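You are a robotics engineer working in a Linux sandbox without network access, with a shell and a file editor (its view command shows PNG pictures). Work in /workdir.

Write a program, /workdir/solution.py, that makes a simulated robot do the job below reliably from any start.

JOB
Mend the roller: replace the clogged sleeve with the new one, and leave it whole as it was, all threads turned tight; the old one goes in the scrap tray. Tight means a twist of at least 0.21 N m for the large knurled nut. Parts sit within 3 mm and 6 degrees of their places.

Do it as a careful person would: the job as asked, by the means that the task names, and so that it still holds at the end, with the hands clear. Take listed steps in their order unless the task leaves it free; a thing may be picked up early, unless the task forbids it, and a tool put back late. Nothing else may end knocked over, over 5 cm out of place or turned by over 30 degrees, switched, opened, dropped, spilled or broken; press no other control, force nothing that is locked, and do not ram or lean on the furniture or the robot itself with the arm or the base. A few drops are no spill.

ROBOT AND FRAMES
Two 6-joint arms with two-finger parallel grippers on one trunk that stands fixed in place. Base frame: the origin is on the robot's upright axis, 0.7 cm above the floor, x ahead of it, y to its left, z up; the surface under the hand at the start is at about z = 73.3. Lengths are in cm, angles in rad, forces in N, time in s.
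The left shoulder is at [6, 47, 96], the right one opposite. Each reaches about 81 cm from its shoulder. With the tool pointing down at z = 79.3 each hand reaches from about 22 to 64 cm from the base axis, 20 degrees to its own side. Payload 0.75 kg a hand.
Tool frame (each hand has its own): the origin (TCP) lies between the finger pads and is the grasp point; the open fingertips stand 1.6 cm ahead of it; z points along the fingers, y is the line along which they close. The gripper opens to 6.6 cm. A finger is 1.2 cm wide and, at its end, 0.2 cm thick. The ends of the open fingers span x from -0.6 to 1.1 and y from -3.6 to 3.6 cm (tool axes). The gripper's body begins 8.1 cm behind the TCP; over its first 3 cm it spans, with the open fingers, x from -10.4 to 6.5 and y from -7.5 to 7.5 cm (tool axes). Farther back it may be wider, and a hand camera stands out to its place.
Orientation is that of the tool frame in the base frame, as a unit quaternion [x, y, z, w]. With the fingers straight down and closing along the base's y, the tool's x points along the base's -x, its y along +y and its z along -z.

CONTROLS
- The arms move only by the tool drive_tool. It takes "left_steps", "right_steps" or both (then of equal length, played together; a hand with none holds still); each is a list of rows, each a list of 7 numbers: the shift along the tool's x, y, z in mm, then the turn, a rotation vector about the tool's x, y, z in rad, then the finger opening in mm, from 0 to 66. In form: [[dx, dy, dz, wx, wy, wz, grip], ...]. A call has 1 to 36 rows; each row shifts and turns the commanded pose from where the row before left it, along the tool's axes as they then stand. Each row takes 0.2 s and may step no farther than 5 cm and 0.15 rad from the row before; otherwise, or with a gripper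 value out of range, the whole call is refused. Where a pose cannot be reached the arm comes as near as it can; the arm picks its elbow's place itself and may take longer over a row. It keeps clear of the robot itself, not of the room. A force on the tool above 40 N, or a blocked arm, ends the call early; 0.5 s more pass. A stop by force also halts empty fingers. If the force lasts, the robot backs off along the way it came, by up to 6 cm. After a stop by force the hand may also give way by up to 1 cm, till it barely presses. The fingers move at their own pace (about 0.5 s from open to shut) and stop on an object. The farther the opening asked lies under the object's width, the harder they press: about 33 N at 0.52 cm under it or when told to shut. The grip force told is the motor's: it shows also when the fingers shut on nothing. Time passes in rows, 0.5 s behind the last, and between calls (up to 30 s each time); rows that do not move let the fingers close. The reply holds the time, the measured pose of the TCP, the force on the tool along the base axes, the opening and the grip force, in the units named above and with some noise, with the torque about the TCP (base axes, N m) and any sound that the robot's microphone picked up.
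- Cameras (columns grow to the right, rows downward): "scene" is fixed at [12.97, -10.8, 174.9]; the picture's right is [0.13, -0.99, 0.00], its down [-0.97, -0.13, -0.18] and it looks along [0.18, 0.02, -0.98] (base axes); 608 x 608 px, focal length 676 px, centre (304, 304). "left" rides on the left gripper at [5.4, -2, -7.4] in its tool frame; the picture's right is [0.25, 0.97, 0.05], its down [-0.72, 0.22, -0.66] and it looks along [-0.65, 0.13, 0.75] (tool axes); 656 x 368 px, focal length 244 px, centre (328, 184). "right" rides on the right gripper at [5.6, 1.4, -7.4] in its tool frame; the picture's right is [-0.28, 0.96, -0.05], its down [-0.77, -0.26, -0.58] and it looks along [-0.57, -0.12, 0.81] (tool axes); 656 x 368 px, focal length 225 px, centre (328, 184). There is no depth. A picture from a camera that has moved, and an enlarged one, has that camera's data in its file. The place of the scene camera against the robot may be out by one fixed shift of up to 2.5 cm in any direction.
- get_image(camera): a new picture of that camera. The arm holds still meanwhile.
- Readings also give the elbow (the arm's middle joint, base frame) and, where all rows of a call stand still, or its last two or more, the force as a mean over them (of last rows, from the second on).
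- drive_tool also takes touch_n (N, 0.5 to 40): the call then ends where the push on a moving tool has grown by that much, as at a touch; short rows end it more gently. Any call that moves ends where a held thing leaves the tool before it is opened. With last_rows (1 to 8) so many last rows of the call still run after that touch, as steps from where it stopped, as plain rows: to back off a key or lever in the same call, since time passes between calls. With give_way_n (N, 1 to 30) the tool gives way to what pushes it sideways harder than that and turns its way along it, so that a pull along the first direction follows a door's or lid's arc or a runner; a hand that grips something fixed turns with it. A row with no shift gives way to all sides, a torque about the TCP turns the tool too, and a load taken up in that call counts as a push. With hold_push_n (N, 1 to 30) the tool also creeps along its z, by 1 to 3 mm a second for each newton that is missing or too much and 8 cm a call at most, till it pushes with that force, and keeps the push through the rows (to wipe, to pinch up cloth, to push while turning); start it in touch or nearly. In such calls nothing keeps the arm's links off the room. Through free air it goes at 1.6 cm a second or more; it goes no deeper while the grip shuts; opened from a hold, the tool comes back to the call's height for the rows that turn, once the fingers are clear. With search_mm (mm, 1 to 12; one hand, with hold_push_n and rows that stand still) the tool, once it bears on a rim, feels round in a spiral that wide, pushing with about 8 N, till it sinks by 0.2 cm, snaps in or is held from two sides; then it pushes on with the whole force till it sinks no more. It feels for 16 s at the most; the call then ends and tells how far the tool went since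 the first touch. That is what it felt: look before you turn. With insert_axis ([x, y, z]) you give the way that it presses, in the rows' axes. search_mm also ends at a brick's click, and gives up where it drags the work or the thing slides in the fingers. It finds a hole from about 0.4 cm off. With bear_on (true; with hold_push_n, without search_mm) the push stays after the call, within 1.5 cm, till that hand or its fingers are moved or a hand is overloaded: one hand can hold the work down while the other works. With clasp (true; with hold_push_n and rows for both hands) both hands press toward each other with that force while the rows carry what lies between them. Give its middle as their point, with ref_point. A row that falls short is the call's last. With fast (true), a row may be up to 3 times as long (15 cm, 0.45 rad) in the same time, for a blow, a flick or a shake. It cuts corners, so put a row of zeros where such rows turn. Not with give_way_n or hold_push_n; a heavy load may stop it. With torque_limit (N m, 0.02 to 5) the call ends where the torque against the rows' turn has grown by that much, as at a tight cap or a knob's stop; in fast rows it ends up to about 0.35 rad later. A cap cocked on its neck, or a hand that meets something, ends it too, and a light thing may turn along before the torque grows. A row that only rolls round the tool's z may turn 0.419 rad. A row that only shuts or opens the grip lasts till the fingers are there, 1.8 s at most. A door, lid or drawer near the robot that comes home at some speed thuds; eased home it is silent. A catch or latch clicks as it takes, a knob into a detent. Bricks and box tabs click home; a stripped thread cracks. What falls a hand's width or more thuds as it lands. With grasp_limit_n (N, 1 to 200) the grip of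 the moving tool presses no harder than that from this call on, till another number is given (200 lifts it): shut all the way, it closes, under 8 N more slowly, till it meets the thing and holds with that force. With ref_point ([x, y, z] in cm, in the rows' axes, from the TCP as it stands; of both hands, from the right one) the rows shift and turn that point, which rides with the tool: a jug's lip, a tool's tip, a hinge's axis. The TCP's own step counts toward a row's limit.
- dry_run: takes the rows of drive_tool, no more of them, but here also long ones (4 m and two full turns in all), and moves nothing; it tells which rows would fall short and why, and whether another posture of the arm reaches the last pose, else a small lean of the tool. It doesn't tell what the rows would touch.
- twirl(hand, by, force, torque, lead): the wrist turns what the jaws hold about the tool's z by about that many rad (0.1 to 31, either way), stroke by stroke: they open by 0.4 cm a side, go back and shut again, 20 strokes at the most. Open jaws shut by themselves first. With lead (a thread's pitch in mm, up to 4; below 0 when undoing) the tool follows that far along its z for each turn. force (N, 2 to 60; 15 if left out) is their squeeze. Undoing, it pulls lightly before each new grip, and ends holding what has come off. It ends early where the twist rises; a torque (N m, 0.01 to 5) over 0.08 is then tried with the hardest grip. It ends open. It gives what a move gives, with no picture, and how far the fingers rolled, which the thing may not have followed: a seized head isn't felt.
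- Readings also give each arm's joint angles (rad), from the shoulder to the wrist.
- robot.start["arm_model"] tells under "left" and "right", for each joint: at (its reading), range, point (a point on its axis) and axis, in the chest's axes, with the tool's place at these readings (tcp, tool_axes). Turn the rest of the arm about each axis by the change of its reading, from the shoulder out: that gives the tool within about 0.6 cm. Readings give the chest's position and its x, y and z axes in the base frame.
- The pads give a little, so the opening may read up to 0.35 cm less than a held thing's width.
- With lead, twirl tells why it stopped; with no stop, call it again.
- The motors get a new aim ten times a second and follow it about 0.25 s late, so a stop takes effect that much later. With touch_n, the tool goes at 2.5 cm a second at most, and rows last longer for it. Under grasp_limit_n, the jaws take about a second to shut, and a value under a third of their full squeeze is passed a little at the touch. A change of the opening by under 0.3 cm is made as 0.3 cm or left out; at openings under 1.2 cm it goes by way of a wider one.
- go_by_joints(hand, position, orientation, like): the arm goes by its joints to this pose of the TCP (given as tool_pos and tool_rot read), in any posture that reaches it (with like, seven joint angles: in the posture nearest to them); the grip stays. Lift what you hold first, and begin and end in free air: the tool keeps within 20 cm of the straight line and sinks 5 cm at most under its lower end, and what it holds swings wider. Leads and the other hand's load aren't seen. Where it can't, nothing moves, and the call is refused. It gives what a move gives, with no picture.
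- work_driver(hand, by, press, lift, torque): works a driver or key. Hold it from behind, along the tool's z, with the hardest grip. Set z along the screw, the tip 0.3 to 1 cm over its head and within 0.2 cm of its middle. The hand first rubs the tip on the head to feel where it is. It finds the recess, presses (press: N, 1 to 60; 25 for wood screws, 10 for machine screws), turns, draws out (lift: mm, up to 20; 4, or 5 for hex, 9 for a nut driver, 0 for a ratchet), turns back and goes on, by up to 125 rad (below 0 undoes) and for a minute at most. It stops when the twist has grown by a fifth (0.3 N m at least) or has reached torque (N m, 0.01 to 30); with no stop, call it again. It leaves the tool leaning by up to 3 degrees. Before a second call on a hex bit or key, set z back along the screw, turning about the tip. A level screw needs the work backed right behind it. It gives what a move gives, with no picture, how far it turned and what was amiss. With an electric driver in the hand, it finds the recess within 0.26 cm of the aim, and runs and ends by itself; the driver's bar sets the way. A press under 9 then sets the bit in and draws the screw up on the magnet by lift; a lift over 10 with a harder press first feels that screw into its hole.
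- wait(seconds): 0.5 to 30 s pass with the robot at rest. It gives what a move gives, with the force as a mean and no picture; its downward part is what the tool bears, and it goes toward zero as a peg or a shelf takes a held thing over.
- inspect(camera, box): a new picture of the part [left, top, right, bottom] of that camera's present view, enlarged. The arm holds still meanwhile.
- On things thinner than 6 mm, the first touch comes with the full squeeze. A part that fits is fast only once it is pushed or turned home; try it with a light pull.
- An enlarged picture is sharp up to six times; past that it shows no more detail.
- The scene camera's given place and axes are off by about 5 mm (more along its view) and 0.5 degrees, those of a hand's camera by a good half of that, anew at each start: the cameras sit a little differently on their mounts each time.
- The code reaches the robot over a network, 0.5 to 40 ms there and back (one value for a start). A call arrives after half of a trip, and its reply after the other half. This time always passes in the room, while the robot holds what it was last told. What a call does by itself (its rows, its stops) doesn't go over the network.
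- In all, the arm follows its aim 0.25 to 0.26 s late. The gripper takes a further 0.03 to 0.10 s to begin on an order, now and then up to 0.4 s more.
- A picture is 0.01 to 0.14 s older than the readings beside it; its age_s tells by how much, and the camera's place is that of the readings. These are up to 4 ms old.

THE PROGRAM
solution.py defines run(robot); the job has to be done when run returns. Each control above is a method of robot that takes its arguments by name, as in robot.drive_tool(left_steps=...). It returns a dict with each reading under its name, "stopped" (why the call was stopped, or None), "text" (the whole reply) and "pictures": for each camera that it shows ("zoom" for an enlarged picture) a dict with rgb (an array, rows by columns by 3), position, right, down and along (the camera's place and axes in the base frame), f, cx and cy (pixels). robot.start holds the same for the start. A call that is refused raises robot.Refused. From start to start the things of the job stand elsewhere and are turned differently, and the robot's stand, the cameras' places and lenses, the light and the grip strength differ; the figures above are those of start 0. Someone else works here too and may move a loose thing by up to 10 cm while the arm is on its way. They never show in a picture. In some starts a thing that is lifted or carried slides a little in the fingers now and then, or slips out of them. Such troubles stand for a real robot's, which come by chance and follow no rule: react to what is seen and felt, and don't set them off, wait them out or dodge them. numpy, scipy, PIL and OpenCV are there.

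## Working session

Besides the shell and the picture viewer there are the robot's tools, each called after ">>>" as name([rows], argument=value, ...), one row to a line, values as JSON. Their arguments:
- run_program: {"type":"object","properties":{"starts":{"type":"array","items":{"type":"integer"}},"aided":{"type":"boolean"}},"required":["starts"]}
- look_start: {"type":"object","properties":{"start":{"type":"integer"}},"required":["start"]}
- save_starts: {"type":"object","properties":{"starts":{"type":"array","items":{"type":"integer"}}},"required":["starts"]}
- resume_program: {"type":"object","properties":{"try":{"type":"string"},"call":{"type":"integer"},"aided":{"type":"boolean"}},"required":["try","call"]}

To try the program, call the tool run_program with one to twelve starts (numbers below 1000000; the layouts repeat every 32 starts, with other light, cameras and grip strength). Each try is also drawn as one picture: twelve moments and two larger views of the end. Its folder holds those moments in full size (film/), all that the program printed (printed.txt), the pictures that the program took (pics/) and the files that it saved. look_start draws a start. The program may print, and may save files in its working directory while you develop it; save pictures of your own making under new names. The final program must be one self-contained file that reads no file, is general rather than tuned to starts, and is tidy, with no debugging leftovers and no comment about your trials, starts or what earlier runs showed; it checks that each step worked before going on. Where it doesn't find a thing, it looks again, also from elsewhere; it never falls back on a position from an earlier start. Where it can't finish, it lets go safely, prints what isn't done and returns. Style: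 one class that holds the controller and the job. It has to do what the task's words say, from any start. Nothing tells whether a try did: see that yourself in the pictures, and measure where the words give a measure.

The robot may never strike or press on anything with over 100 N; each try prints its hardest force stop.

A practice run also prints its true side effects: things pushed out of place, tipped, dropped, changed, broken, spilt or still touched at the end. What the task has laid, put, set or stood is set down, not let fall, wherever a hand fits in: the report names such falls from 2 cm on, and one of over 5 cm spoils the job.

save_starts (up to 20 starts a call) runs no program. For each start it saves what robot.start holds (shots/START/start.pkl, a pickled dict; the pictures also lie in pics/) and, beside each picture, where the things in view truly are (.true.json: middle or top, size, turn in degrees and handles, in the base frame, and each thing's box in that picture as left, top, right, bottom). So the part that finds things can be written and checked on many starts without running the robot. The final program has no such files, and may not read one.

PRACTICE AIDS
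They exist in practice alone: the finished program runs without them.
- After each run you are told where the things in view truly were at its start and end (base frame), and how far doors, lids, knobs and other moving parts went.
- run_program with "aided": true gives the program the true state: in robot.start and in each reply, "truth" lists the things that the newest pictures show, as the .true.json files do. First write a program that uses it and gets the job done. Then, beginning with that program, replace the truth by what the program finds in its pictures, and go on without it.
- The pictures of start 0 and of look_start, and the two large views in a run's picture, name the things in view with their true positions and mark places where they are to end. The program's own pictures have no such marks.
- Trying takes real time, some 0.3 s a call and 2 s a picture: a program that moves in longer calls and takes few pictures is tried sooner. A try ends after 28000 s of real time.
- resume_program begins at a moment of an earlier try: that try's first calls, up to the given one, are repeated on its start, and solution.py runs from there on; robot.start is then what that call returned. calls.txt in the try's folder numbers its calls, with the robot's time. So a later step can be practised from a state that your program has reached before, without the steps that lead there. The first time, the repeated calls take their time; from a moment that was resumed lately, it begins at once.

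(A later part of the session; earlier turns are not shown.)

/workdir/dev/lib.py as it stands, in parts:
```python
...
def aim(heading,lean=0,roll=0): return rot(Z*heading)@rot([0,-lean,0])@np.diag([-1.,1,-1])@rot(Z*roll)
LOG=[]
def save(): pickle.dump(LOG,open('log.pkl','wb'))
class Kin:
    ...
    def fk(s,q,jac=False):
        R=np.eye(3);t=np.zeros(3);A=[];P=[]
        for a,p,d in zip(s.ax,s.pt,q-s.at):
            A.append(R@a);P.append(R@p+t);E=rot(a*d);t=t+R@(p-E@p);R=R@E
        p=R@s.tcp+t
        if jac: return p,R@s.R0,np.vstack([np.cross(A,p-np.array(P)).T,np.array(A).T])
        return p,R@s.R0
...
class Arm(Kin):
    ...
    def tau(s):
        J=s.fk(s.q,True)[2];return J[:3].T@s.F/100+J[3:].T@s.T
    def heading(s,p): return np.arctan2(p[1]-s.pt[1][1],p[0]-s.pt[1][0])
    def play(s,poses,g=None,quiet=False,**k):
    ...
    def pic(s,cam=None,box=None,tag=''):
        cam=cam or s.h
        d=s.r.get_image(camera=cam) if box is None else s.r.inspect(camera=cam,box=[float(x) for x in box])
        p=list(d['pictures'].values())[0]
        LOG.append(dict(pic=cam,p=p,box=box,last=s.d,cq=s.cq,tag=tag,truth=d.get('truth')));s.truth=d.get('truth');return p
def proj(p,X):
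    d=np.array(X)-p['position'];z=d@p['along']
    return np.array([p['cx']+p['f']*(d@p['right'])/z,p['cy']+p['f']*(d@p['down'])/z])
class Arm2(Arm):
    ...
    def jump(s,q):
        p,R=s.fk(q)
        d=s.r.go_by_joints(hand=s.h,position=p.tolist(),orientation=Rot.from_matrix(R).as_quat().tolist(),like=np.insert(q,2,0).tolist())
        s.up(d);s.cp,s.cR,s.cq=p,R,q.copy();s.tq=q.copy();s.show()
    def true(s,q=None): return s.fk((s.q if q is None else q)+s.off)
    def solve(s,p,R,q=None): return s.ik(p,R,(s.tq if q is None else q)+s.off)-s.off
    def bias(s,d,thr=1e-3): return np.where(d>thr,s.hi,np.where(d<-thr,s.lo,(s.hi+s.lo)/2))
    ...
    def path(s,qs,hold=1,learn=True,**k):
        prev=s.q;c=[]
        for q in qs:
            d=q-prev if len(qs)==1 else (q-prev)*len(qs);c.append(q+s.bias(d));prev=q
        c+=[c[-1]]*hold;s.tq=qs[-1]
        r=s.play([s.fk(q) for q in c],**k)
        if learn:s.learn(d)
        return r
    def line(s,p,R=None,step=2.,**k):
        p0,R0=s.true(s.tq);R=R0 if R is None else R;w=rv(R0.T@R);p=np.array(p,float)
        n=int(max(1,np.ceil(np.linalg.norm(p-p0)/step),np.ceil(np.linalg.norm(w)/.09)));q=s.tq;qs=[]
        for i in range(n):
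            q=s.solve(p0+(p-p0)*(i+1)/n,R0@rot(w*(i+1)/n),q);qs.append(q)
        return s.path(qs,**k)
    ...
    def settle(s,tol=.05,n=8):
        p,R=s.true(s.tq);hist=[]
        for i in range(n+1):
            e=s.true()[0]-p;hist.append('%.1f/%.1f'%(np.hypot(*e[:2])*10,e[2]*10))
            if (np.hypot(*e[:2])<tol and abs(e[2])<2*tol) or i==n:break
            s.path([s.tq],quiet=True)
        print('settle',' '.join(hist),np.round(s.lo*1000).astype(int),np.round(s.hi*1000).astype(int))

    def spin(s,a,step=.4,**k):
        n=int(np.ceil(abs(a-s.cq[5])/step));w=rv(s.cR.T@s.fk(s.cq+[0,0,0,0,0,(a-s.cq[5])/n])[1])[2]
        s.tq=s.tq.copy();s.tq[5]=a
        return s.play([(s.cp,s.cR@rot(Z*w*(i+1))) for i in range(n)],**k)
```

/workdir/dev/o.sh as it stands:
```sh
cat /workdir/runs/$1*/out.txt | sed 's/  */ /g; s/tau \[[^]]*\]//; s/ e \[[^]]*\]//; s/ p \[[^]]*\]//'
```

View /workdir/dev/m.png

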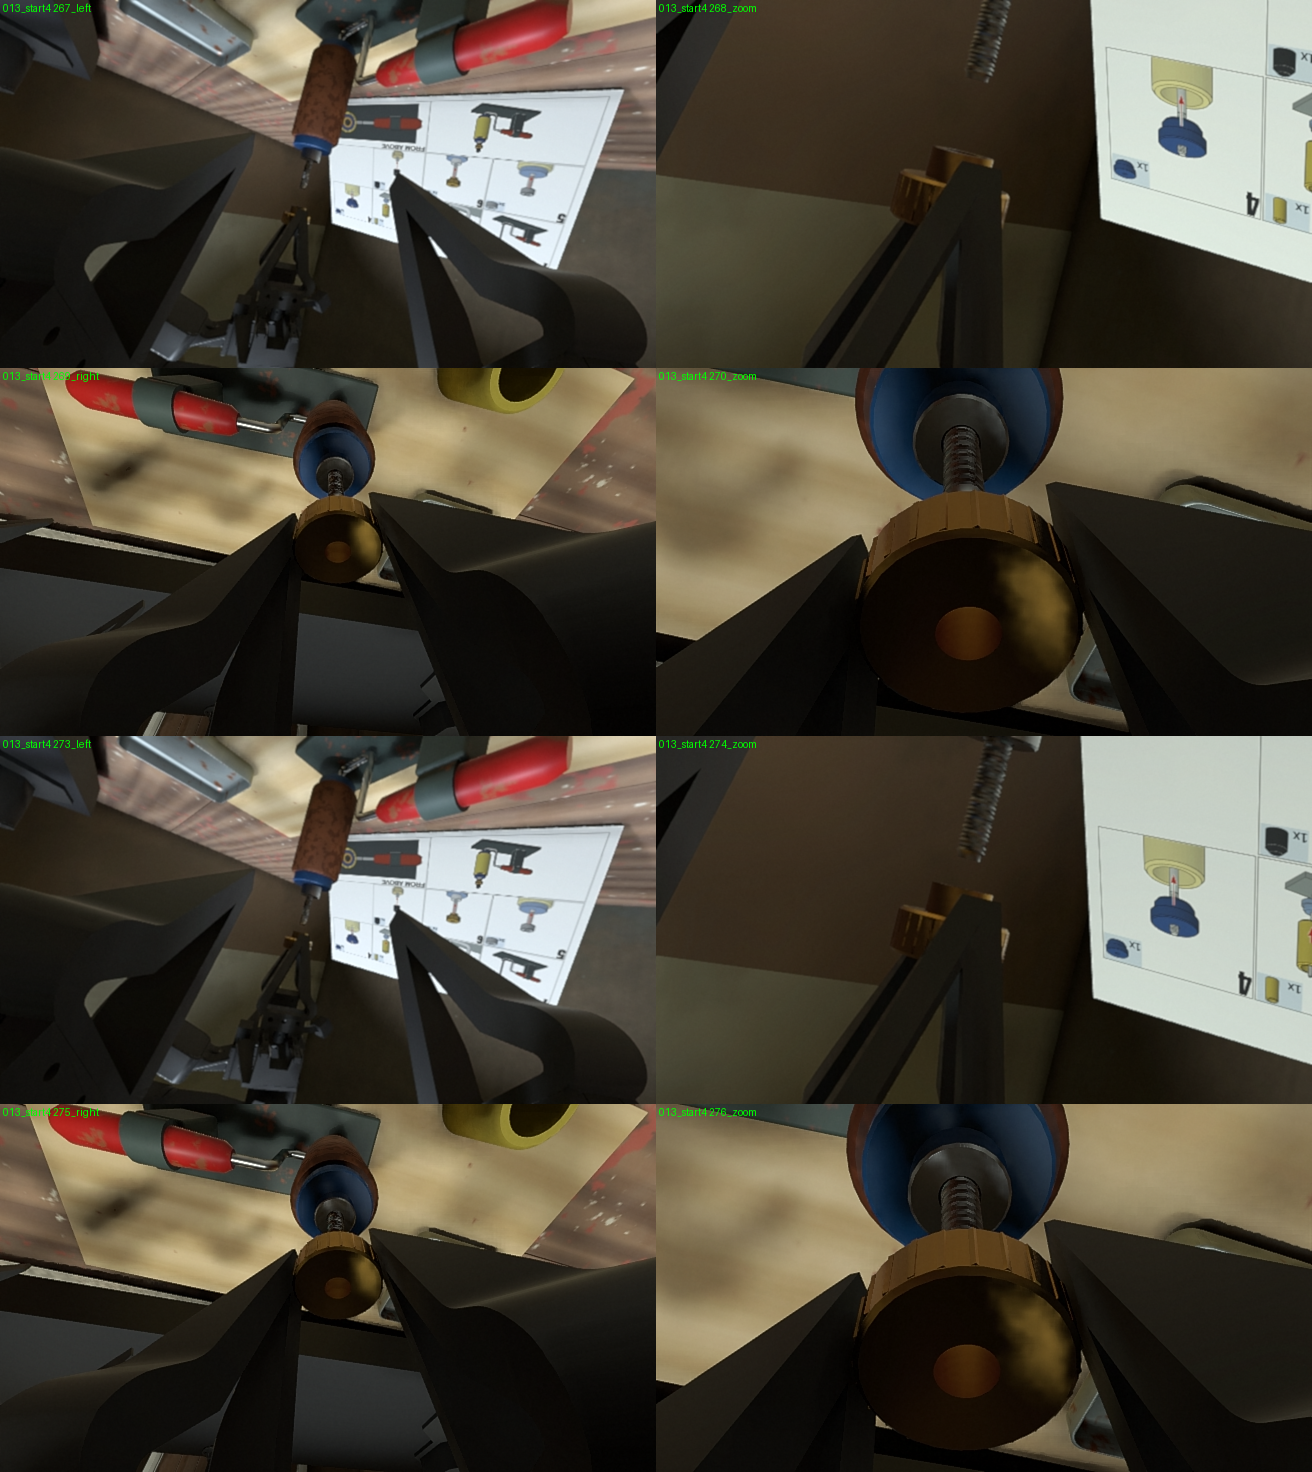

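```bash
cd /workdir && tail -25 runs/013_start4/calls.txt | cut -c1-200; sh dev/o.sh 013 | tail -22; cat runs/013_start4/printed.txt | cut -c1-600
```

```text
283 386.3 s drive_tool
284 389.9 s drive_tool
285 390.8 s drive_tool
286 392.0 s drive_tool
287 400.0 s drive_tool
288 400.0 s get_image
289 400.9 s drive_tool
290 404.4 s drive_tool
291 405.4 s drive_tool
292 406.6 s drive_tool
293 417.1 s drive_tool
294 417.1 s get_image
295 418.0 s drive_tool
296 421.6 s drive_tool
297 422.5 s drive_tool
298 423.9 s drive_tool
299 434.0 s drive_tool
300 434.0 s get_image
301 435.1 s drive_tool
302 438.7 s drive_tool
303 439.6 s drive_tool
304 440.5 s drive_tool
305 441.6 s drive_tool
306 442.6 s drive_tool
307 443.5 s drive_tool
settle 1.9/-0.8 2.5/2.8 0.6/-0.2 [ -4 -37 -14 -3 -2 -5] [ 4 -8 -4 3 2 2]
341.5 r dq [ -2 -23 -9 1 -2 10]  F [-0.1 1.8 -0.6] w 2.8 9.6 
 true [40.359 -9.816 94.583] q5 2.89 Tz 0.19 [('d nut', [40.5, -9.9, 93.6], 103.0, 0), ('frame', [40.2, -2.4, 85.3], -88.0, 0)]
settle 0.7/0.8 [ -4 -37 -14 -2 -1 -5] [ 4 -8 -3 3 2 2]
357.0 r dq [ -4 -23 -12 -1 7 11]  F [ 1.6 1.8 -0.9] w 2.8 9.5 
 true [40.412 -9.668 94.464] q5 2.889 Tz 0.15 [('d nut', [40.5, -9.9, 93.5], 134.0, 0), ('frame', [40.3, -2.4, 85.3], -88.0, 0)]
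settle 0.9/-0.2 [ -4 -37 -14 -2 1 -7] [ 4 -8 -4 2 4 2]
370.9 r dq [ -2 -22 -11 1 3 6]  F [3.8 3.7 0.4] w 2.8 9.7 
 true [40.394 -9.779 94.324] q5 2.894 Tz 0.16 [('d nut', [40.5, -9.9, 93.4], 163.0, 0), ('frame', [40.3, -2.4, 85.3], -88.0, 0)]
settle 0.6/-0.4 [ -5 -37 -14 -1 1 -8] [ 4 -8 -5 2 5 2]
385.4 r dq [ -3 -23 -12 -2 2 3]  F [-7.3 -5.6 -0.6] w 2.8 9.1 
 true [40.267 -9.825 94.175] q5 2.897 Tz 0.12 [('d nut', [40.5, -9.9, 93.3], -167.0, 0), ('frame', [40.3, -2.4, 85.3], -88.0, 0)]
settle 0.7/-0.4 [ -5 -37 -13 -1 -1 -11] [ 4 -8 -5 3 5 2]
400.0 r dq [ -3 -25 -10 -3 3 -1]  F [7.1 6.5 0.5] w 2.8 9.0 
 true [40.329 -9.848 94.062] q5 2.901 Tz 0.16 [('d nut', [40.5, -9.9, 93.2], -136.0, 0), ('frame', [40.3, -2.4, 85.3], -88.0, 0)]
settle 0.8/0.6 [ -5 -37 -13 -1 -1 -10] [ 4 -8 -4 2 5 2]
417.1 r dq [ -4 -23 -11 -1 2 2]  F [3.1 4.4 0.3] w 2.8 9.0 
 true [40.365 -9.752 94.104] q5 2.897 Tz 0.13 [('d nut', [40.5, -9.9, 93.1], -107.0, 0), ('frame', [40.3, -2.4, 85.3], -88.0, 0)]
settle 0.7/1.0 [ -6 -37 -13 0 -2 -15] [ 4 -8 -3 3 5 2]
434.0 r dq [ -8 -14 -9 0 -4 -1]  F [-4.2 -3.1 1.5] w 0.0 0.2 
 true [40.061 -9.675 94.529] q5 2.901 Tz 0.15 [('d nut', [42.4, -10.0, 93.0], -128.0, 0), ('frame', [41.4, -2.6, 85.3], -82.0, 0)]
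settle 44.5/12.6 43.8/12.0 48.3/12.0 46.9/11.6 45.7/11.9 [ -6 -37 -12 0 1 -12] [186 34 21 102 11 -2]
Traceback (most recent call last):
  File "solution.py", line 5, in run
    try: job(robot)
         ~~~^^^^^^^
  File "solution.py", line 38, in job
    A.play([A.fk(A.q+A.bias(np.zeros(6)))],g=0,quiet=True)
    ~~~~~~^^^^^^^^^^^^^^^^^^^^^^^^^^^^^^^^^^^^^^^^^^^^^^^^
  File "/workdir/dev/lib.py", line 56, in play
    d=s.r.drive_tool(**{s.h+'_steps':rows[i:i+36]},**k)
Refused: row 1 steps farther than a row can; nothing moved
```

```bash
cd /workdir && cat dev/head.py && cat > dev/head3.py <<'EOF'
import sys,time;sys.path.insert(0,'/workdir/dev')
from lib import *
sys.stdout=open('out.txt','w')
def run(robot):
  try: job(robot)
  finally: save();sys.stdout.flush()
def restore(A,run,t=1e9):
    l=[l for l in pickle.load(open(f'/workdir/runs/{run}/log.pkl','rb')) if l.get('h')==A.h and l['d']['t']<=t+.05][-1]
    A.cp,A.cR,A.cq=l['cp'],l['cR'],l['cq'];A.tq=A.q.copy();LOG.append(l)
def setup(robot,prev,t=1e9,names=('large knurled nut','paint roller frame')):
    T={}
    A=Arm2(robot,'right',[2.729,0.272,-0.184,-6.407,-0.391,2.703]);O=Arm2(robot,'left',[-1.23,0.076,-0.048,1.823,2.097,-0.968])
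    if prev: restore(A,prev,t);restore(O,prev,t)
    A.lo=np.array([-5,-36,-14,-2,-2,-7])*1e-3;A.hi=np.array([4,-8,-4,3,4,3])*1e-3
    def look(X=None,z=True):
        X=A.p if X is None else X
        p=O.pic();uv=proj(p,X);S={t['name']+('2' if t['name']=='blue end disc' and t['tilt']<45 else ''):t for t in O.truth}
        if z and 80<uv[0]<570 and 50<uv[1]<310:O.pic(box=[uv[0]-80,uv[1]-45,uv[0]+80,uv[1]+45])
        if z:
            p=A.pic();S.update({t['name']+('2' if t['name']=='blue end disc' and t['tilt']<45 else ''):t for t in A.truth});uv=proj(p,A.p-Z*1.5);A.pic(box=[uv[0]-130,uv[1]-73,uv[0]+130,uv[1]+73])
        T.update(S)
        print('   true',A.true()[0],'q5',A.q[5],'Tz',A.T[2],[(k[:3]+k[-3:],t['centre'],t['yaw'],t['tilt']) for k,t in S.items() if k in names])
    return T,A,O,look
EOF
cp dev/head3.py solution.py; cat >> solution.py <<'EOF'
def job(robot):
    T,A,O,look=setup(robot,'013_start4',417.1);A.g=0
    look(z=False)
    A.play([(A.cp,A.cR)],g=45,quiet=True);A.spin(-2.9,quiet=True)
    n=np.array(T['large knurled nut']['centre'])
    A.line(n+Z*.9,quiet=True);A.settle(.06,5)
    print('free')
    for i in range(8):
        A.spin(A.cq[5]+.05,step=.06);print('Tz',A.T[2],A.tau()[5])
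    A.play([(A.cp,A.cR)],g=0,grasp_limit_n=200)
    for i in range(30):
        d=A.spin(A.cq[5]+.04,step=.06);look(z=False)
        if abs(T['paint roller frame']['yaw']+88)>8: break
    print(d['text'])
    A.play([(A.cp,A.cR)],g=45)
    look()
EOF
```

```text
import sys,time;sys.path.insert(0,'/workdir/dev')
from lib import *
sys.stdout=open('out.txt','w')
def run(robot):
  try: job(robot)
  finally: save();sys.stdout.flush()
def restore(A,run):
    l=[l for l in pickle.load(open(f'/workdir/runs/{run}/log.pkl','rb')) if l.get('h')==A.h][-1]
    A.cp,A.cR,A.cq=l['cp'],l['cR'],l['cq'];A.tq=A.q.copy();LOG.append(l)
```

>>> resume_program(try="013_start4", call=294, aided=true)

```text
start 4: the program ran to its end; ended at 459 s after 83 calls; force stops 0; side effects: none; picture: runs/014_start4/film.png
truly, at the start (base frame, cm): new sleeve middle [48.0, -21.4, 80.2], turned -70.0 degrees; blue end disc middle [40.5, -9.8, 89.8], turned -88.0 degrees; steel bush middle [40.5, -9.8, 91.5], turned -88.0 degrees; large knurled nut middle [40.5, -9.8, 93.0], turned -88.0 degrees; black tip cap middle [40.5, -9.8, 95.3], turned -88.0 degrees; clogged sleeve middle [40.5, -9.8, 85.1], turned -88.0 degrees; scrap top [28.2, -28.0, 75.8], turned 176.0 degrees; paint roller frame middle [40.2, -2.3, 85.3], turned -88.0 degrees; scrap tray middle [28.2, -28.0, 76.7], turned 176.0 degrees; roller job board middle [35.6, -9.1, 75.0], turned -93.0 degrees
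truly, at the end (base frame, cm): blue end disc middle [40.5, -9.9, 80.3], turned -88.0 degrees; new sleeve middle [48.0, -21.4, 80.2], turned -70.0 degrees; blue end disc middle [40.5, -9.9, 89.8], turned -88.0 degrees; steel bush middle [40.5, -9.9, 91.4], turned -88.0 degrees; large knurled nut middle [40.5, -9.9, 93.0], turned -145.0 degrees; black tip cap middle [28.5, -10.0, 76.3], turned -88.0 degrees; clogged sleeve middle [40.5, -9.9, 85.1], turned -88.0 degrees; scrap top [28.3, -28.0, 75.8], turned 176.0 degrees; paint roller frame middle [40.3, -2.4, 85.3], turned -88.0 degrees; roller job board middle [35.6, -9.1, 75.0], turned -93.0 degrees; scrap tray middle [28.3, -28.0, 76.7], turned 176.0 degrees; roller leaflet middle [69.5, -11.3, 87.8], turned -106.0 degrees
```

```bash
cd /workdir && sh dev/o.sh 014
```

```text
 true [40.365 -9.752 94.104] q5 2.899 Tz 0.16 [('larnut', [40.5, -9.9, 93.1], -107.0, 0), ('paiame', [40.3, -2.4, 85.3], -88.0, 0)]
settle 0.9/-1.9 2.1/-1.9 1.8/2.2 1.7/0.1 1.1/-0.4 1.9/0.2 [ -5 -36 -13 -1 0 -14] [ 4 -8 -7 2 3 3]
free
427.9 r dq [ 0 -23 -12 -2 -2 1]  F [-4.6 -5.2 -3.2] w 4.48 0.0 
Tz 0.11 -0.12134348607164425
428.7 r dq [ 0 -23 -12 -2 -1 2]  F [-0.5 -0.5 -2. ] w 4.48 0.0 
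Tz 0.16 -0.15018388184489667
429.4 r dq [ 0 -23 -10 3 -1 0]  F [ 0.3 -1.3 -0.8] w 4.48 0.0 
Tz 0.13 -0.12041668780999452
430.1 r dq [ 0 -23 -10 1 -1 -2]  F [ 1.9 1.7 -0.5] w 4.48 0.1 
Tz 0.18 -0.16201485074938332
430.9 r dq [ 0 -23 -10 1 1 1]  F [ 0.5 1.1 -1.3] w 4.48 0.0 
Tz 0.1 -0.11247340311931806
431.7 r dq [ 0 -23 -10 0 3 -2]  F [4.5 4.3 0.3] w 4.48 0.1 
Tz 0.16 -0.14575991573257138
432.4 r dq [ 0 -23 -12 -2 6 1]  F [7.2 6.8 1.6] w 4.48 0.1 
Tz 0.16 -0.145286357678152
433.3 r dq [ 0 -23 -12 2 1 -5]  F [ 1.9 2.9 -1.5] w 4.48 0.1 
Tz 0.14 -0.1252622122225651
434.9 r dq [ 0 -23 -12 2 5 -6]  F [-1. -1.3 0.3] w 2.8 33.2 
435.6 r dq [ 0 -23 -12 0 5 -1]  F [4.6 3.9 0. ] w 2.8 33.3 
 true [40.424 -9.838 94.016] q5 -2.477 Tz 0.21 [('larnut', [40.5, -9.9, 93.1], -109.0, 0), ('paiame', [40.3, -2.4, 85.3], -88.0, 0)]
436.6 r dq [ 0 -23 -12 2 5 -3]  F [ 3.4 1.4 -0.2] w 2.8 33.3 
 true [40.453 -9.865 94.015] q5 -2.435 Tz 0.14 [('larnut', [40.5, -9.9, 93.1], -111.0, 0), ('paiame', [40.3, -2.4, 85.3], -88.0, 0)]
437.3 r dq [ 0 -23 -12 0 5 -2]  F [-0.9 -0.4 0.1] w 2.8 32.9 
 true [40.425 -9.838 94.016] q5 -2.396 Tz 0.18 [('larnut', [40.5, -9.9, 93.1], -114.0, 0), ('paiame', [40.3, -2.4, 85.3], -88.0, 0)]
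438.0 r dq [ 0 -23 -12 0 6 1]  F [ 0.3 -0.4 0.8] w 2.8 32.9 
 true [40.425 -9.838 94.016] q5 -2.358 Tz 0.18 [('larnut', [40.5, -9.9, 93.1], -116.0, 0), ('paiame', [40.3, -2.4, 85.3], -88.0, 0)]
438.7 r dq [ 0 -23 -12 0 6 1]  F [-0.2 -1. 0.8] w 2.8 33.1 
 true [40.425 -9.838 94.016] q5 -2.318 Tz 0.18 [('larnut', [40.5, -9.9, 93.1], -118.0, 0), ('paiame', [40.3, -2.4, 85.3], -88.0, 0)]
439.5 r dq [ 0 -23 -12 0 6 1]  F [ 0. -1. -0.4] w 2.8 32.7 
 true [40.426 -9.838 94.016] q5 -2.278 Tz 0.18 [('larnut', [40.5, -9.9, 93.1], -120.0, 0), ('paiame', [40.3, -2.4, 85.3], -88.0, 0)]
440.2 r dq [ 0 -23 -12 0 6 4]  F [-1.4 -3.9 0.9] w 2.8 33.2 
 true [40.426 -9.837 94.016] q5 -2.241 Tz 0.23 [('larnut', [40.5, -9.9, 93.1], -122.0, 0), ('paiame', [40.3, -2.4, 85.3], -88.0, 0)]
440.9 r dq [ 0 -23 -12 0 6 6]  F [-1.1 -2.1 -0.1] w 2.8 33.0 
 true [40.426 -9.837 94.016] q5 -2.203 Tz 0.27 [('larnut', [40.5, -9.9, 93.0], -125.0, 0), ('paiame', [40.3, -2.4, 85.3], -88.0, 0)]
441.8 r dq [ 0 -23 -12 0 4 7]  F [ 0. -0.7 0.1] w 2.8 33.0 
 true [40.399 -9.866 94.016] q5 -2.164 Tz 0.3 [('larnut', [40.5, -9.9, 93.0], -127.0, 0), ('paiame', [40.3, -2.4, 85.3], -88.0, 0)]
442.5 r dq [ 0 -23 -12 0 4 5]  F [-2.9 -3.2 -0.3] w 2.8 32.9 
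 true [40.4 -9.866 94.016] q5 -2.122 Tz 0.3 [('larnut', [40.5, -9.9, 93.0], -129.0, 0), ('paiame', [40.3, -2.4, 85.3], -88.0, 0)]
443.2 r dq [ 0 -23 -12 0 4 7]  F [1.6 1.1 0. ] w 2.8 32.4 
 true [40.4 -9.866 94.016] q5 -2.084 Tz 0.35 [('larnut', [40.5, -9.9, 93.0], -131.0, 0), ('paiame', [40.3, -2.4, 85.3], -88.0, 0)]
444.0 r dq [ 0 -23 -12 0 4 7]  F [ 2.1 0.8 -0.5] w 2.76 31.7 
 true [40.4 -9.866 94.016] q5 -2.044 Tz 0.17 [('larnut', [40.5, -9.9, 93.0], -131.0, 0), ('paiame', [40.3, -2.4, 85.3], -88.0, 0)]
444.7 r dq [ 0 -23 -12 0 4 3]  F [-1.6 -1.1 0.1] w 2.72 31.0 
 true [40.401 -9.866 94.016] q5 -2.0 Tz 0.29 [('larnut', [40.5, -9.9, 93.0], -131.0, 0), ('paiame', [40.3, -2.4, 85.3], -88.0, 0)]
445.6 r dq [ 0 -23 -12 0 4 8]  F [-1. -2. 0.] w 2.72 30.8 
 true [40.401 -9.866 94.016] q5 -1.965 Tz 0.35 [('larnut', [40.5, -9.9, 93.0], -131.0, 0), ('paiame', [40.3, -2.4, 85.3], -88.0, 0)]
446.4 r dq [ 0 -23 -12 -2 4 8]  F [ 2.3 2.1 -0.3] w 2.72 31.4 
 true [40.373 -9.839 94.016] q5 -1.925 Tz 0.41 [('larnut', [40.5, -9.9, 93.0], -133.0, 0), ('paiame', [40.3, -2.4, 85.3], -88.0, 0)]
447.1 r dq [ 0 -23 -12 -2 2 6]  F [-3.3 -4.9 -0.6] w 2.72 31.0 
 true [40.346 -9.868 94.016] q5 -1.883 Tz 0.39 [('larnut', [40.5, -9.9, 93.0], -135.0, 0), ('paiame', [40.3, -2.4, 85.3], -88.0, 0)]
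447.8 r dq [ 0 -23 -12 -2 2 10]  F [1.2 2.5 0.2] w 2.72 31.4 
 true [40.346 -9.868 94.016] q5 -1.847 Tz 0.44 [('larnut', [40.5, -9.9, 93.0], -136.0, 0), ('paiame', [40.3, -2.4, 85.3], -88.0, 0)]
448.7 r dq [ -2 -23 -12 4 2 6]  F [-7.4 -7.9 -0.1] w 2.72 30.7 
 true [40.359 -9.881 94.015] q5 -1.803 Tz 0.4 [('larnut', [40.5, -9.9, 93.0], -138.0, 0), ('paiame', [40.3, -2.4, 85.3], -88.0, 0)]
449.4 r dq [ -2 -23 -10 4 0 8]  F [-4.8 -5.6 -0.3] w 2.72 31.3 
 true [40.365 -9.874 94.074] q5 -1.765 Tz 0.45 [('larnut', [40.5, -9.9, 93.0], -140.0, 0), ('paiame', [40.3, -2.4, 85.3], -88.0, 0)]
450.1 r dq [ -2 -23 -10 4 2 11]  F [2. 1.2 0.1] w 2.72 30.9 
 true [40.393 -9.845 94.074] q5 -1.728 Tz 0.46 [('larnut', [40.5, -9.9, 93.0], -142.0, 0), ('paiame', [40.3, -2.4, 85.3], -88.0, 0)]
450.9 r dq [ -2 -23 -10 4 0 12]  F [0.8 0. 0.5] w 2.72 31.0 
 true [40.366 -9.875 94.074] q5 -1.689 Tz 0.43 [('larnut', [40.5, -9.9, 93.0], -144.0, 0), ('paiame', [40.3, -2.4, 85.3], -88.0, 0)]
451.6 r dq [ -2 -23 -10 4 2 11]  F [2. 1.4 0.5] w 2.72 31.3 
 true [40.393 -9.846 94.074] q5 -1.648 Tz 0.55 [('larnut', [40.5, -9.9, 93.0], -145.0, 0), ('paiame', [40.3, -2.4, 85.3], -88.0, 0)]
452.3 r dq [ -2 -23 -10 4 2 14]  F [ 3.5 2.3 -0.1] w 2.72 31.0 
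 true [40.394 -9.846 94.074] q5 -1.611 Tz 0.66 [('larnut', [40.5, -9.9, 93.0], -145.0, 0), ('paiame', [40.3, -2.4, 85.3], -88.0, 0)]
453.1 r dq [ -2 -23 -10 5 2 17]  F [3.9 2.7 0.3] w 2.76 31.9 
 true [40.408 -9.859 94.074] q5 -1.574 Tz 0.62 [('larnut', [40.5, -9.9, 93.0], -145.0, 0), ('paiame', [40.3, -2.4, 85.3], -88.0, 0)]
453.8 r dq [ -2 -22 -10 7 2 12]  F [2.7 0.5 0.5] w 2.76 32.2 
 true [40.438 -9.886 94.074] q5 -1.529 Tz 0.53 [('larnut', [40.5, -9.9, 93.0], -145.0, 0), ('paiame', [40.3, -2.4, 85.3], -88.0, 0)]
454.5 r dq [ 0 -22 -10 7 0 8]  F [ 1.6 -0.6 0.2] w 2.8 32.3 
 true [40.485 -9.985 94.074] q5 -1.485 Tz 0.53 [('larnut', [40.5, -9.9, 93.0], -145.0, 0), ('paiame', [40.3, -2.4, 85.3], -88.0, 0)]
455.3 r dq [ 0 -22 -10 7 0 12]  F [ 1.5 0.1 -0.8] w 2.8 32.5 
 true [40.485 -9.985 94.074] q5 -1.449 Tz 0.44 [('larnut', [40.5, -9.9, 93.0], -145.0, 0), ('paiame', [40.3, -2.4, 85.3], -88.0, 0)]
456.0 r dq [ 3 -22 -10 5 -1 6]  F [ 2.3 -0.4 0.7] w 2.76 32.0 
 true [ 40.554 -10.076 94.074] q5 -1.403 Tz 0.23 [('larnut', [40.5, -9.9, 93.0], -145.0, 0), ('paiame', [40.3, -2.4, 85.3], -88.0, 0)]
456.8 r dq [ 3 -22 -12 5 -3 6]  F [-2.8 -3.8 0.7] w 2.72 31.3 
 true [ 40.494 -10.14 94.015] q5 -1.363 Tz 0.19 [('larnut', [40.5, -9.9, 93.0], -145.0, 0), ('paiame', [40.3, -2.4, 85.3], -88.0, 0)]
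457.6 r dq [ 3 -22 -10 7 -4 8]  F [ 0.2 -1.3 0.2] w 2.72 30.6 
 true [ 40.529 -10.162 94.075] q5 -1.325 Tz 0.31 [('larnut', [40.5, -9.9, 93.0], -145.0, 0), ('paiame', [40.3, -2.4, 85.3], -88.0, 0)]
t: 457.6
left_tool_pos: [31.54, 3.03, 96.02]
left_tool_rot: [0.449, 0.77, -0.224, 0.394]
left_wrist_force: [2.1, -4.5, -3.0]
left_torque: [0.11, 0.13, 0.05]
left_gripper_width: 6.6
left_finger_force: 0.1
left_joint angles: [1.044, 0.14, 0.0, 2.037, 0.024, 0.024, -0.037]
left_elbow: [11.1, 38.3, 124.9]
right_tool_pos: [40.57, -10.43, 94.33]
right_tool_rot: [0.859, -0.508, -0.059, -0.008]
right_wrist_force: [0.2, -1.3, 0.2]
right_torque: [-0.17, 0.11, 0.31]
right_gripper_width: 2.72
right_finger_force: 30.6
right_joint angles: [0.768, 0.555, 0.0, 1.155, 0.117, 1.447, -1.325]
right_elbow: [21.0, -32.51, 118.4]
right joints allow a turn about the tool's z of: [4.363, -1.745]
chest position: [0.0, -0.01, 95.99]
chest axes: [[1.0, 0.0, 0.0], [0.0, 1.0, 0.0001], [0.0, -0.0001, 1.0]]
458.5 r dq [ 5 -22 -12 -2 1 4]  F [2.4 0.5 0.1] w 4.52 0.0 
 true [ 40.508 -10.071 94.016] q5 -1.321 Tz 0.14 [('larnut', [40.5, -9.9, 93.0], -145.0, 0), ('paiame', [40.3, -2.4, 85.3], -88.0, 0)]
```

```bash
cd /workdir && sed -n 226,232p runs/013_start4/calls.txt; sh dev/o.sh 013 | head -5; cp dev/head3.py solution.py; cat >> solution.py <<'EOF'
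def job(robot):
    names=['large knurled nut','paint roller frame']
    T,A,O,look=setup(robot,'012_start4',names=names);A.g=0
    p=A.true()[0];B=75.4
    A.line(p+Z*3.5,step=.3,learn=False);look(z=False)
    def R(p,lean=0,roll=0): return aim(A.heading(p),lean,roll)
    def to(p,lean=0,roll=0,settle=False,**k):
        p=np.array(p,float);A.line(p,R(p,lean,roll),**k)
        if settle:A.settle(.07,5)
    def grip(g,**k): A.play([A.fk(A.q+A.bias(np.zeros(6)))],g=g,**k)
    A.spin(0)
    to([29,-4,98]);to([29,-4,80],settle=True);to([29,-4,B+1.9],step=.5,learn=False);grip(45);to([29,-4,84]);A.pic();to([29,-4,98])
    ax=np.array([40.5,-9.9,0]);names[0]='steel bush'
    to(ax+Z*98);grip(40);to(ax+Z*92.5,settle=True,step=.5);look();grip(0,grasp_limit_n=10);look()
    for z in (93.5,95,98): to(ax+Z*z,step=.3,learn=False);look(z=z>97)
    to([29,-15,98]);to([29,-15,80],settle=True);to([29,-15,B+1.65],step=.5,learn=False);grip(40);to([29,-15,84]);A.pic();to([29,-15,98])
    names[0]='blue end disc';names+=['clogged sleeve','blue end disc2']
    grip(64);to(ax+Z*98,.25);to(ax+Z*91.5,.25,settle=True,step=.5);look();grip(0);look()
    for z in (92,92.5,93.5,96,100): to(ax+Z*z,.25,step=.3,learn=False);look(z=z>93)
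    to([33,-18,100],0);to([33,-18,80],settle=True);to([33,-18,B+2.85],step=.5,learn=False);grip(60);to([33,-18,86]);A.pic();to([33,-18,98])
    grip(66);to(ax+Z*98,.6);to(ax+Z*88,.6,settle=True,step=.5);look();grip(0);look()
    for z in (88.5,89,90,93,98,104.5): to(ax+Z*z,.6,step=.3,learn=False);look(z=z in(93,104.5))
EOF
```

```text
226 304.1 s get_image
227 305.9 s drive_tool
228 305.9 s get_image
229 308.0 s drive_tool
230 308.1 s get_image
231 308.1 s inspect
232 308.1 s get_image
305.9 r dq [ -3 -36 -21 0 3 -1]  F [ 1.7 1.6 -6.1] w 2.72 33.1 
 true [40.33 -9.753 96.458] q5 -2.889 Tz 0.0 [('d nut', [40.5, -9.9, 95.7], 41.0, 0), ('frame', [40.2, -2.4, 85.3], -88.0, 0)]
308.0 r dq [ -2 -21 -11 3 -5 -1]  F [-7.8 -6.9 -4.4] w 2.72 33.5 
 true [40.393 -9.744 98.9 ] q5 -2.889 Tz 0.04 [('d nut', [40.6, -9.8, 98.1], 41.0, 0), ('frame', [40.2, -2.4, 85.3], -88.0, 0)]
309.6 r dq [ -3 -9 -12 0 6 -1]  F [2.3 2.1 3.9] w 2.72 32.8 
```

>>> resume_program(try="012_start4", call=226, aided=true)

```text
start 4: the program crashed; ended at 321 s after 12 calls; force stops 1, the hardest at 40 N; side effects: rl nut is still touched; picture: runs/015_start4/film.png
truly, at the start (base frame, cm): new sleeve middle [48.0, -21.4, 80.2], turned -70.0 degrees; blue end disc middle [40.5, -9.8, 89.8], turned -88.0 degrees; steel bush middle [40.5, -9.8, 91.5], turned -88.0 degrees; large knurled nut middle [40.5, -9.8, 93.0], turned -88.0 degrees; black tip cap middle [40.5, -9.8, 95.3], turned -88.0 degrees; clogged sleeve middle [40.5, -9.8, 85.1], turned -88.0 degrees; scrap top [28.2, -28.0, 75.8], turned 176.0 degrees; paint roller frame middle [40.2, -2.3, 85.3], turned -88.0 degrees; scrap tray middle [28.2, -28.0, 76.7], turned 176.0 degrees; roller job board middle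 [35.6, -9.1, 75.0], turned -93.0 degrees
truly, at the end (base frame, cm): blue end disc middle [40.5, -9.9, 80.3], turned -88.0 degrees; new sleeve middle [48.0, -21.4, 80.2], turned -70.0 degrees; blue end disc middle [40.5, -9.9, 89.8], turned -88.0 degrees; steel bush middle [40.5, -9.9, 91.4], turned -88.0 degrees; large knurled nut middle [28.7, -2.4, 78.5], turned -105.0 degrees; black tip cap middle [28.5, -10.0, 76.3], turned -88.0 degrees; clogged sleeve middle [40.5, -9.9, 85.1], turned -88.0 degrees; scrap top [28.2, -28.0, 75.8], turned 176.0 degrees; roller job board middle [35.6, -9.1, 75.0], turned -93.0 degrees; paint roller frame middle [40.2, -2.4, 85.3], turned -88.0 degrees; scrap tray middle [28.2, -28.0, 76.7], turned 176.0 degrees; roller leaflet middle [69.5, -11.3, 87.8], turned -106.0 degrees
Traceback (most recent call last):
  File "solution.py", line 5, in run
    try: job(robot)
         ~~~^^^^^^^
  File "solution.py", line 35, in job
    to([29,-4,98]);to([29,-4,80],settle=True);to([29,-4,B+1.9],step=.5,learn=False);grip(45);to([29,-4,84]);A.pic();to([29,-4,98])
                                                                                    ~~~~^^^^
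  File "solution.py", line 33, in grip
    def grip(g,**k): A.play([A.fk(A.q+A.bias(np.zeros(6)))],g=g,**k)
                     ~~~~~~^^^^^^^^^^^^^^^^^^^^^^^^^^^^^^^^^^^^^^^^^
  File "/workdir/dev/lib.py", line 56, in play
    d=s.r.drive_tool(**{s.h+'_steps':rows[i:i+36]},**k)
Refused: row 1 steps farther than a row can; nothing moved
```

```bash
cd /workdir && sh dev/o.sh 015; ls runs/015*/pics/*.png | xargs -n1 basename | tr '\n' ' '
```

```text
307.3 r dq [ -1 -19 -21 3 4 -2]  F [-6.7 -6.5 -4.9] w 2.72 33.5 
 true [40.34 -9.951 98.623] q5 -2.889 Tz 0.01 [('larnut', [40.5, -10.0, 97.9], 41.0, 1), ('paiame', [40.2, -2.4, 85.3], -88.0, 0)]
309.4 r dq [ 0 -18 -18 1 2 13]  F [-4.7 -4.8 -3.3] w 2.72 32.4 
311.6 r dq [ 22 -35 -3 2 -4 -13]  F [10.8 11.5 1.8] w 2.72 33.0 
314.1 r dq [-6 22 12 -1 8 4]  F [-1.9 -0.5 16.6] w 2.72 33.0 
settle 13.4/19.0 12.8/16.0 11.5/13.5 11.4/12.5 11.6/10.6 10.5/9.1 [-41 -36 -14 -1 2 -10] [13 52 37 3 24 24]
320.5 r dq [-40 89 41 1 17 18]  F [2.5 1.2 0. ] w 2.72 32.9 ['stops so far: 1, the hardest at 40 N', 'stopped in row 7 (right hand): the force on the tool passed its limit at 40 N (the readings are from after the stop) (hand on the other arm); the commanded pose is now the measured one']
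264_right.png 266_left.png 
```

```bash
cd /workdir && python3 - <<'EOF'
s=open('solution.py').read()
s=s.replace("    A.spin(0)\n","    A.spin(0);O.line([38,12,96],aim(-1.35,.9,0))\n")
open('solution.py','w').write(s)
EOF
```

```text
(no output)
```

>>> resume_program(try="012_start4", call=226, aided=true)

```text
start 4: the program crashed; ended at 322 s after 13 calls; force stops 0; side effects: roller board is still touched; rl nut is still touched; picture: runs/016_start4/film.png
truly, at the start (base frame, cm): new sleeve middle [48.0, -21.4, 80.2], turned -70.0 degrees; blue end disc middle [40.5, -9.8, 89.8], turned -88.0 degrees; steel bush middle [40.5, -9.8, 91.5], turned -88.0 degrees; large knurled nut middle [40.5, -9.8, 93.0], turned -88.0 degrees; black tip cap middle [40.5, -9.8, 95.3], turned -88.0 degrees; clogged sleeve middle [40.5, -9.8, 85.1], turned -88.0 degrees; scrap top [28.2, -28.0, 75.8], turned 176.0 degrees; paint roller frame middle [40.2, -2.3, 85.3], turned -88.0 degrees; scrap tray middle [28.2, -28.0, 76.7], turned 176.0 degrees; roller job board middle [35.6, -9.1, 75.0], turned -93.0 degrees
truly, at the end (base frame, cm): blue end disc middle [40.5, -9.9, 80.3], turned -88.0 degrees; new sleeve middle [48.0, -21.4, 80.2], turned -70.0 degrees; blue end disc middle [40.5, -9.9, 89.8], turned -88.0 degrees; steel bush middle [40.5, -9.9, 91.4], turned -88.0 degrees; large knurled nut middle [28.8, -2.4, 78.3], turned -105.0 degrees; black tip cap middle [28.5, -10.0, 76.3], turned -88.0 degrees; clogged sleeve middle [40.5, -9.9, 85.1], turned -88.0 degrees; scrap top [28.2, -28.0, 75.8], turned 176.0 degrees; roller job board middle [35.6, -9.1, 75.0], turned -93.0 degrees; paint roller frame middle [40.2, -2.4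, 85.3], turned -88.0 degrees; scrap tray middle [28.2, -28.0, 76.7], turned 176.0 degrees; roller leaflet middle [69.5, -11.3, 87.8], turned -106.0 degrees
Traceback (most recent call last):
  File "solution.py", line 5, in run
    try: job(robot)
         ~~~^^^^^^^
  File "solution.py", line 35, in job
    to([29,-4,98]);to([29,-4,80],settle=True);to([29,-4,B+1.9],step=.5,learn=False);grip(45);to([29,-4,84]);A.pic();to([29,-4,98])
                                                                                    ~~~~^^^^
  File "solution.py", line 33, in grip
    def grip(g,**k): A.play([A.fk(A.q+A.bias(np.zeros(6)))],g=g,**k)
                     ~~~~~~^^^^^^^^^^^^^^^^^^^^^^^^^^^^^^^^^^^^^^^^^
  File "/workdir/dev/lib.py", line 56, in play
    d=s.r.drive_tool(**{s.h+'_steps':rows[i:i+36]},**k)
Refused: row 1 steps farther than a row can; nothing moved
```

```bash
cd /workdir && sh dev/o.sh 016; ls runs/016*/pics/*.png | xargs -n1 basename | tr '\n' ' '
```

```text
307.3 r dq [ -1 -21 -16 3 0 -2]  F [-6.8 -6.6 -4.9] w 2.72 33.5 
 true [40.357 -9.932 98.672] q5 -2.889 Tz 0.02 [('larnut', [40.5, -10.0, 97.9], 41.0, 1), ('paiame', [40.2, -2.4, 85.3], -88.0, 0)]
309.6 r dq [ 0 -20 -14 3 -3 6]  F [-3.6 -4.1 -2.5] w 2.72 32.4 
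310.4 l dq [ -422 -10 -22 1149 545 -1605]  F [ 3.4 -7.3 -2.5] w 6.6 0.0 ["left hand out of reach, approached as far as the arm can: row 1 (row 1: the arm can't take that pose from this posture; short by 3.0 cm and 0.07 rad)"]
312.5 r dq [ 22 -36 1 2 -5 -15]  F [11. 13.6 1.7] w 2.72 33.1 
315.0 r dq [-6 18 19 -6 4 9]  F [ 0. 2.5 15.2] w 2.72 33.0 
settle 14.2/18.3 14.0/15.8 12.2/13.5 11.5/11.1 11.4/9.6 10.0/6.3 [-46 -36 -14 -1 1 -11] [13 48 36 3 23 23]
321.5 r dq [-38 78 43 0 16 23]  F [-6.8 -2.4 39. ] w 2.72 32.9 
264_right.png 266_left.png 
```

View /workdir/runs/016_start4/film.png

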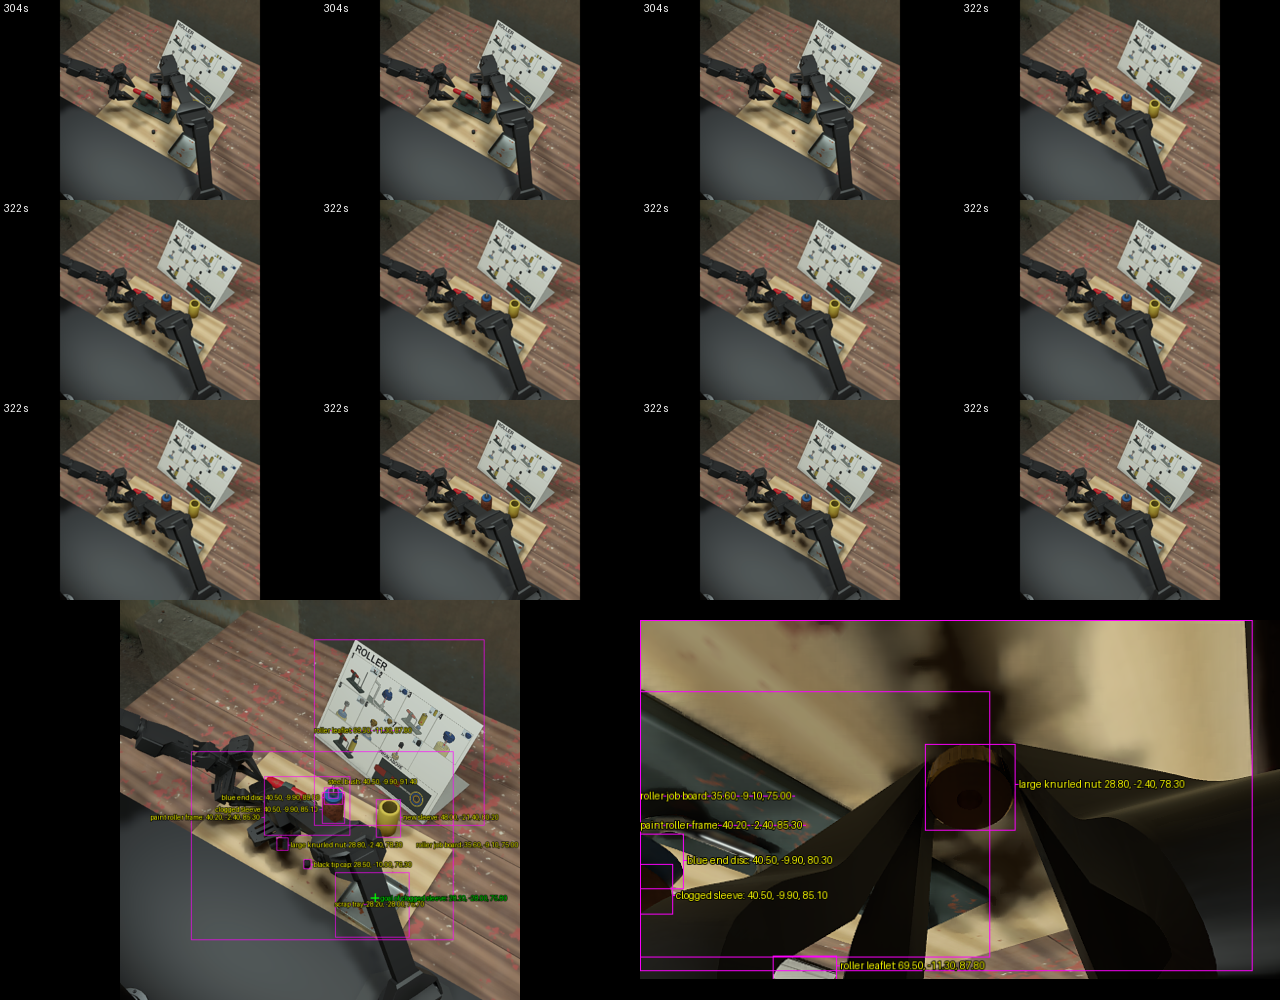

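```bash
cd /workdir && python3 - <<'EOF'
s=open('solution.py').read()
s=s.replace(";O.line([38,12,96],aim(-1.35,.9,0))\n",";O.jump(O.solve(np.array([29,6,95.]),aim(O.heading([29,6]),.75,0)))\n")
s=s.replace("[29,-4,B+1.9]","[25,-30,B+2.35]").replace("[29,-4,","[25,-30,").replace("[29,-15,B+1.65]","[31,-31,B+2.1]").replace("[29,-15,","[31,-31,").replace("[33,-18,B+2.85]","[29,-26,B+3.3]").replace("[33,-18,","[29,-26,")
open('solution.py','w').write(s)
EOF
```

```text
(no output)
```

>>> resume_program(try="012_start4", call=226, aided=true)

```text
start 4: the program ran to its end; ended at 420 s after 120 calls; force stops 0; side effects: rl worn is still touched; picture: runs/017_start4/film.png
truly, at the start (base frame, cm): new sleeve middle [48.0, -21.4, 80.2], turned -70.0 degrees; blue end disc middle [40.5, -9.8, 89.8], turned -88.0 degrees; steel bush middle [40.5, -9.8, 91.5], turned -88.0 degrees; large knurled nut middle [40.5, -9.8, 93.0], turned -88.0 degrees; black tip cap middle [40.5, -9.8, 95.3], turned -88.0 degrees; clogged sleeve middle [40.5, -9.8, 85.1], turned -88.0 degrees; scrap top [28.2, -28.0, 75.8], turned 176.0 degrees; paint roller frame middle [40.2, -2.3, 85.3], turned -88.0 degrees; scrap tray middle [28.2, -28.0, 76.7], turned 176.0 degrees; roller job board middle [35.6, -9.1, 75.0], turned -93.0 degrees
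truly, at the end (base frame, cm): blue end disc middle [40.5, -10.0, 80.3], turned -87.0 degrees; new sleeve middle [48.0, -21.4, 80.2], turned -70.0 degrees; blue end disc middle [28.3, -26.4, 76.9], turned -93.0 degrees; steel bush middle [30.6, -31.1, 76.4], turned -100.0 degrees; large knurled nut middle [25.1, -29.8, 76.8], turned -127.0 degrees; black tip cap middle [28.5, -10.0, 76.3], turned -88.0 degrees; clogged sleeve middle [40.6, -9.9, 101.0], turned -87.0 degrees; scrap top [28.3, -28.1, 75.8], turned 176.0 degrees; paint roller frame middle [40.2, -2.4, 85.3], turned -88.0 degrees; roller job board middle [35.6, -9.1, 75.0], turned -93.0 degrees; roller leaflet middle [69.5, -11.3, 87.8], turned -106.0 degrees; scrap tray middle [28.3, -28.1, 76.7], turned 176.0 degrees
```

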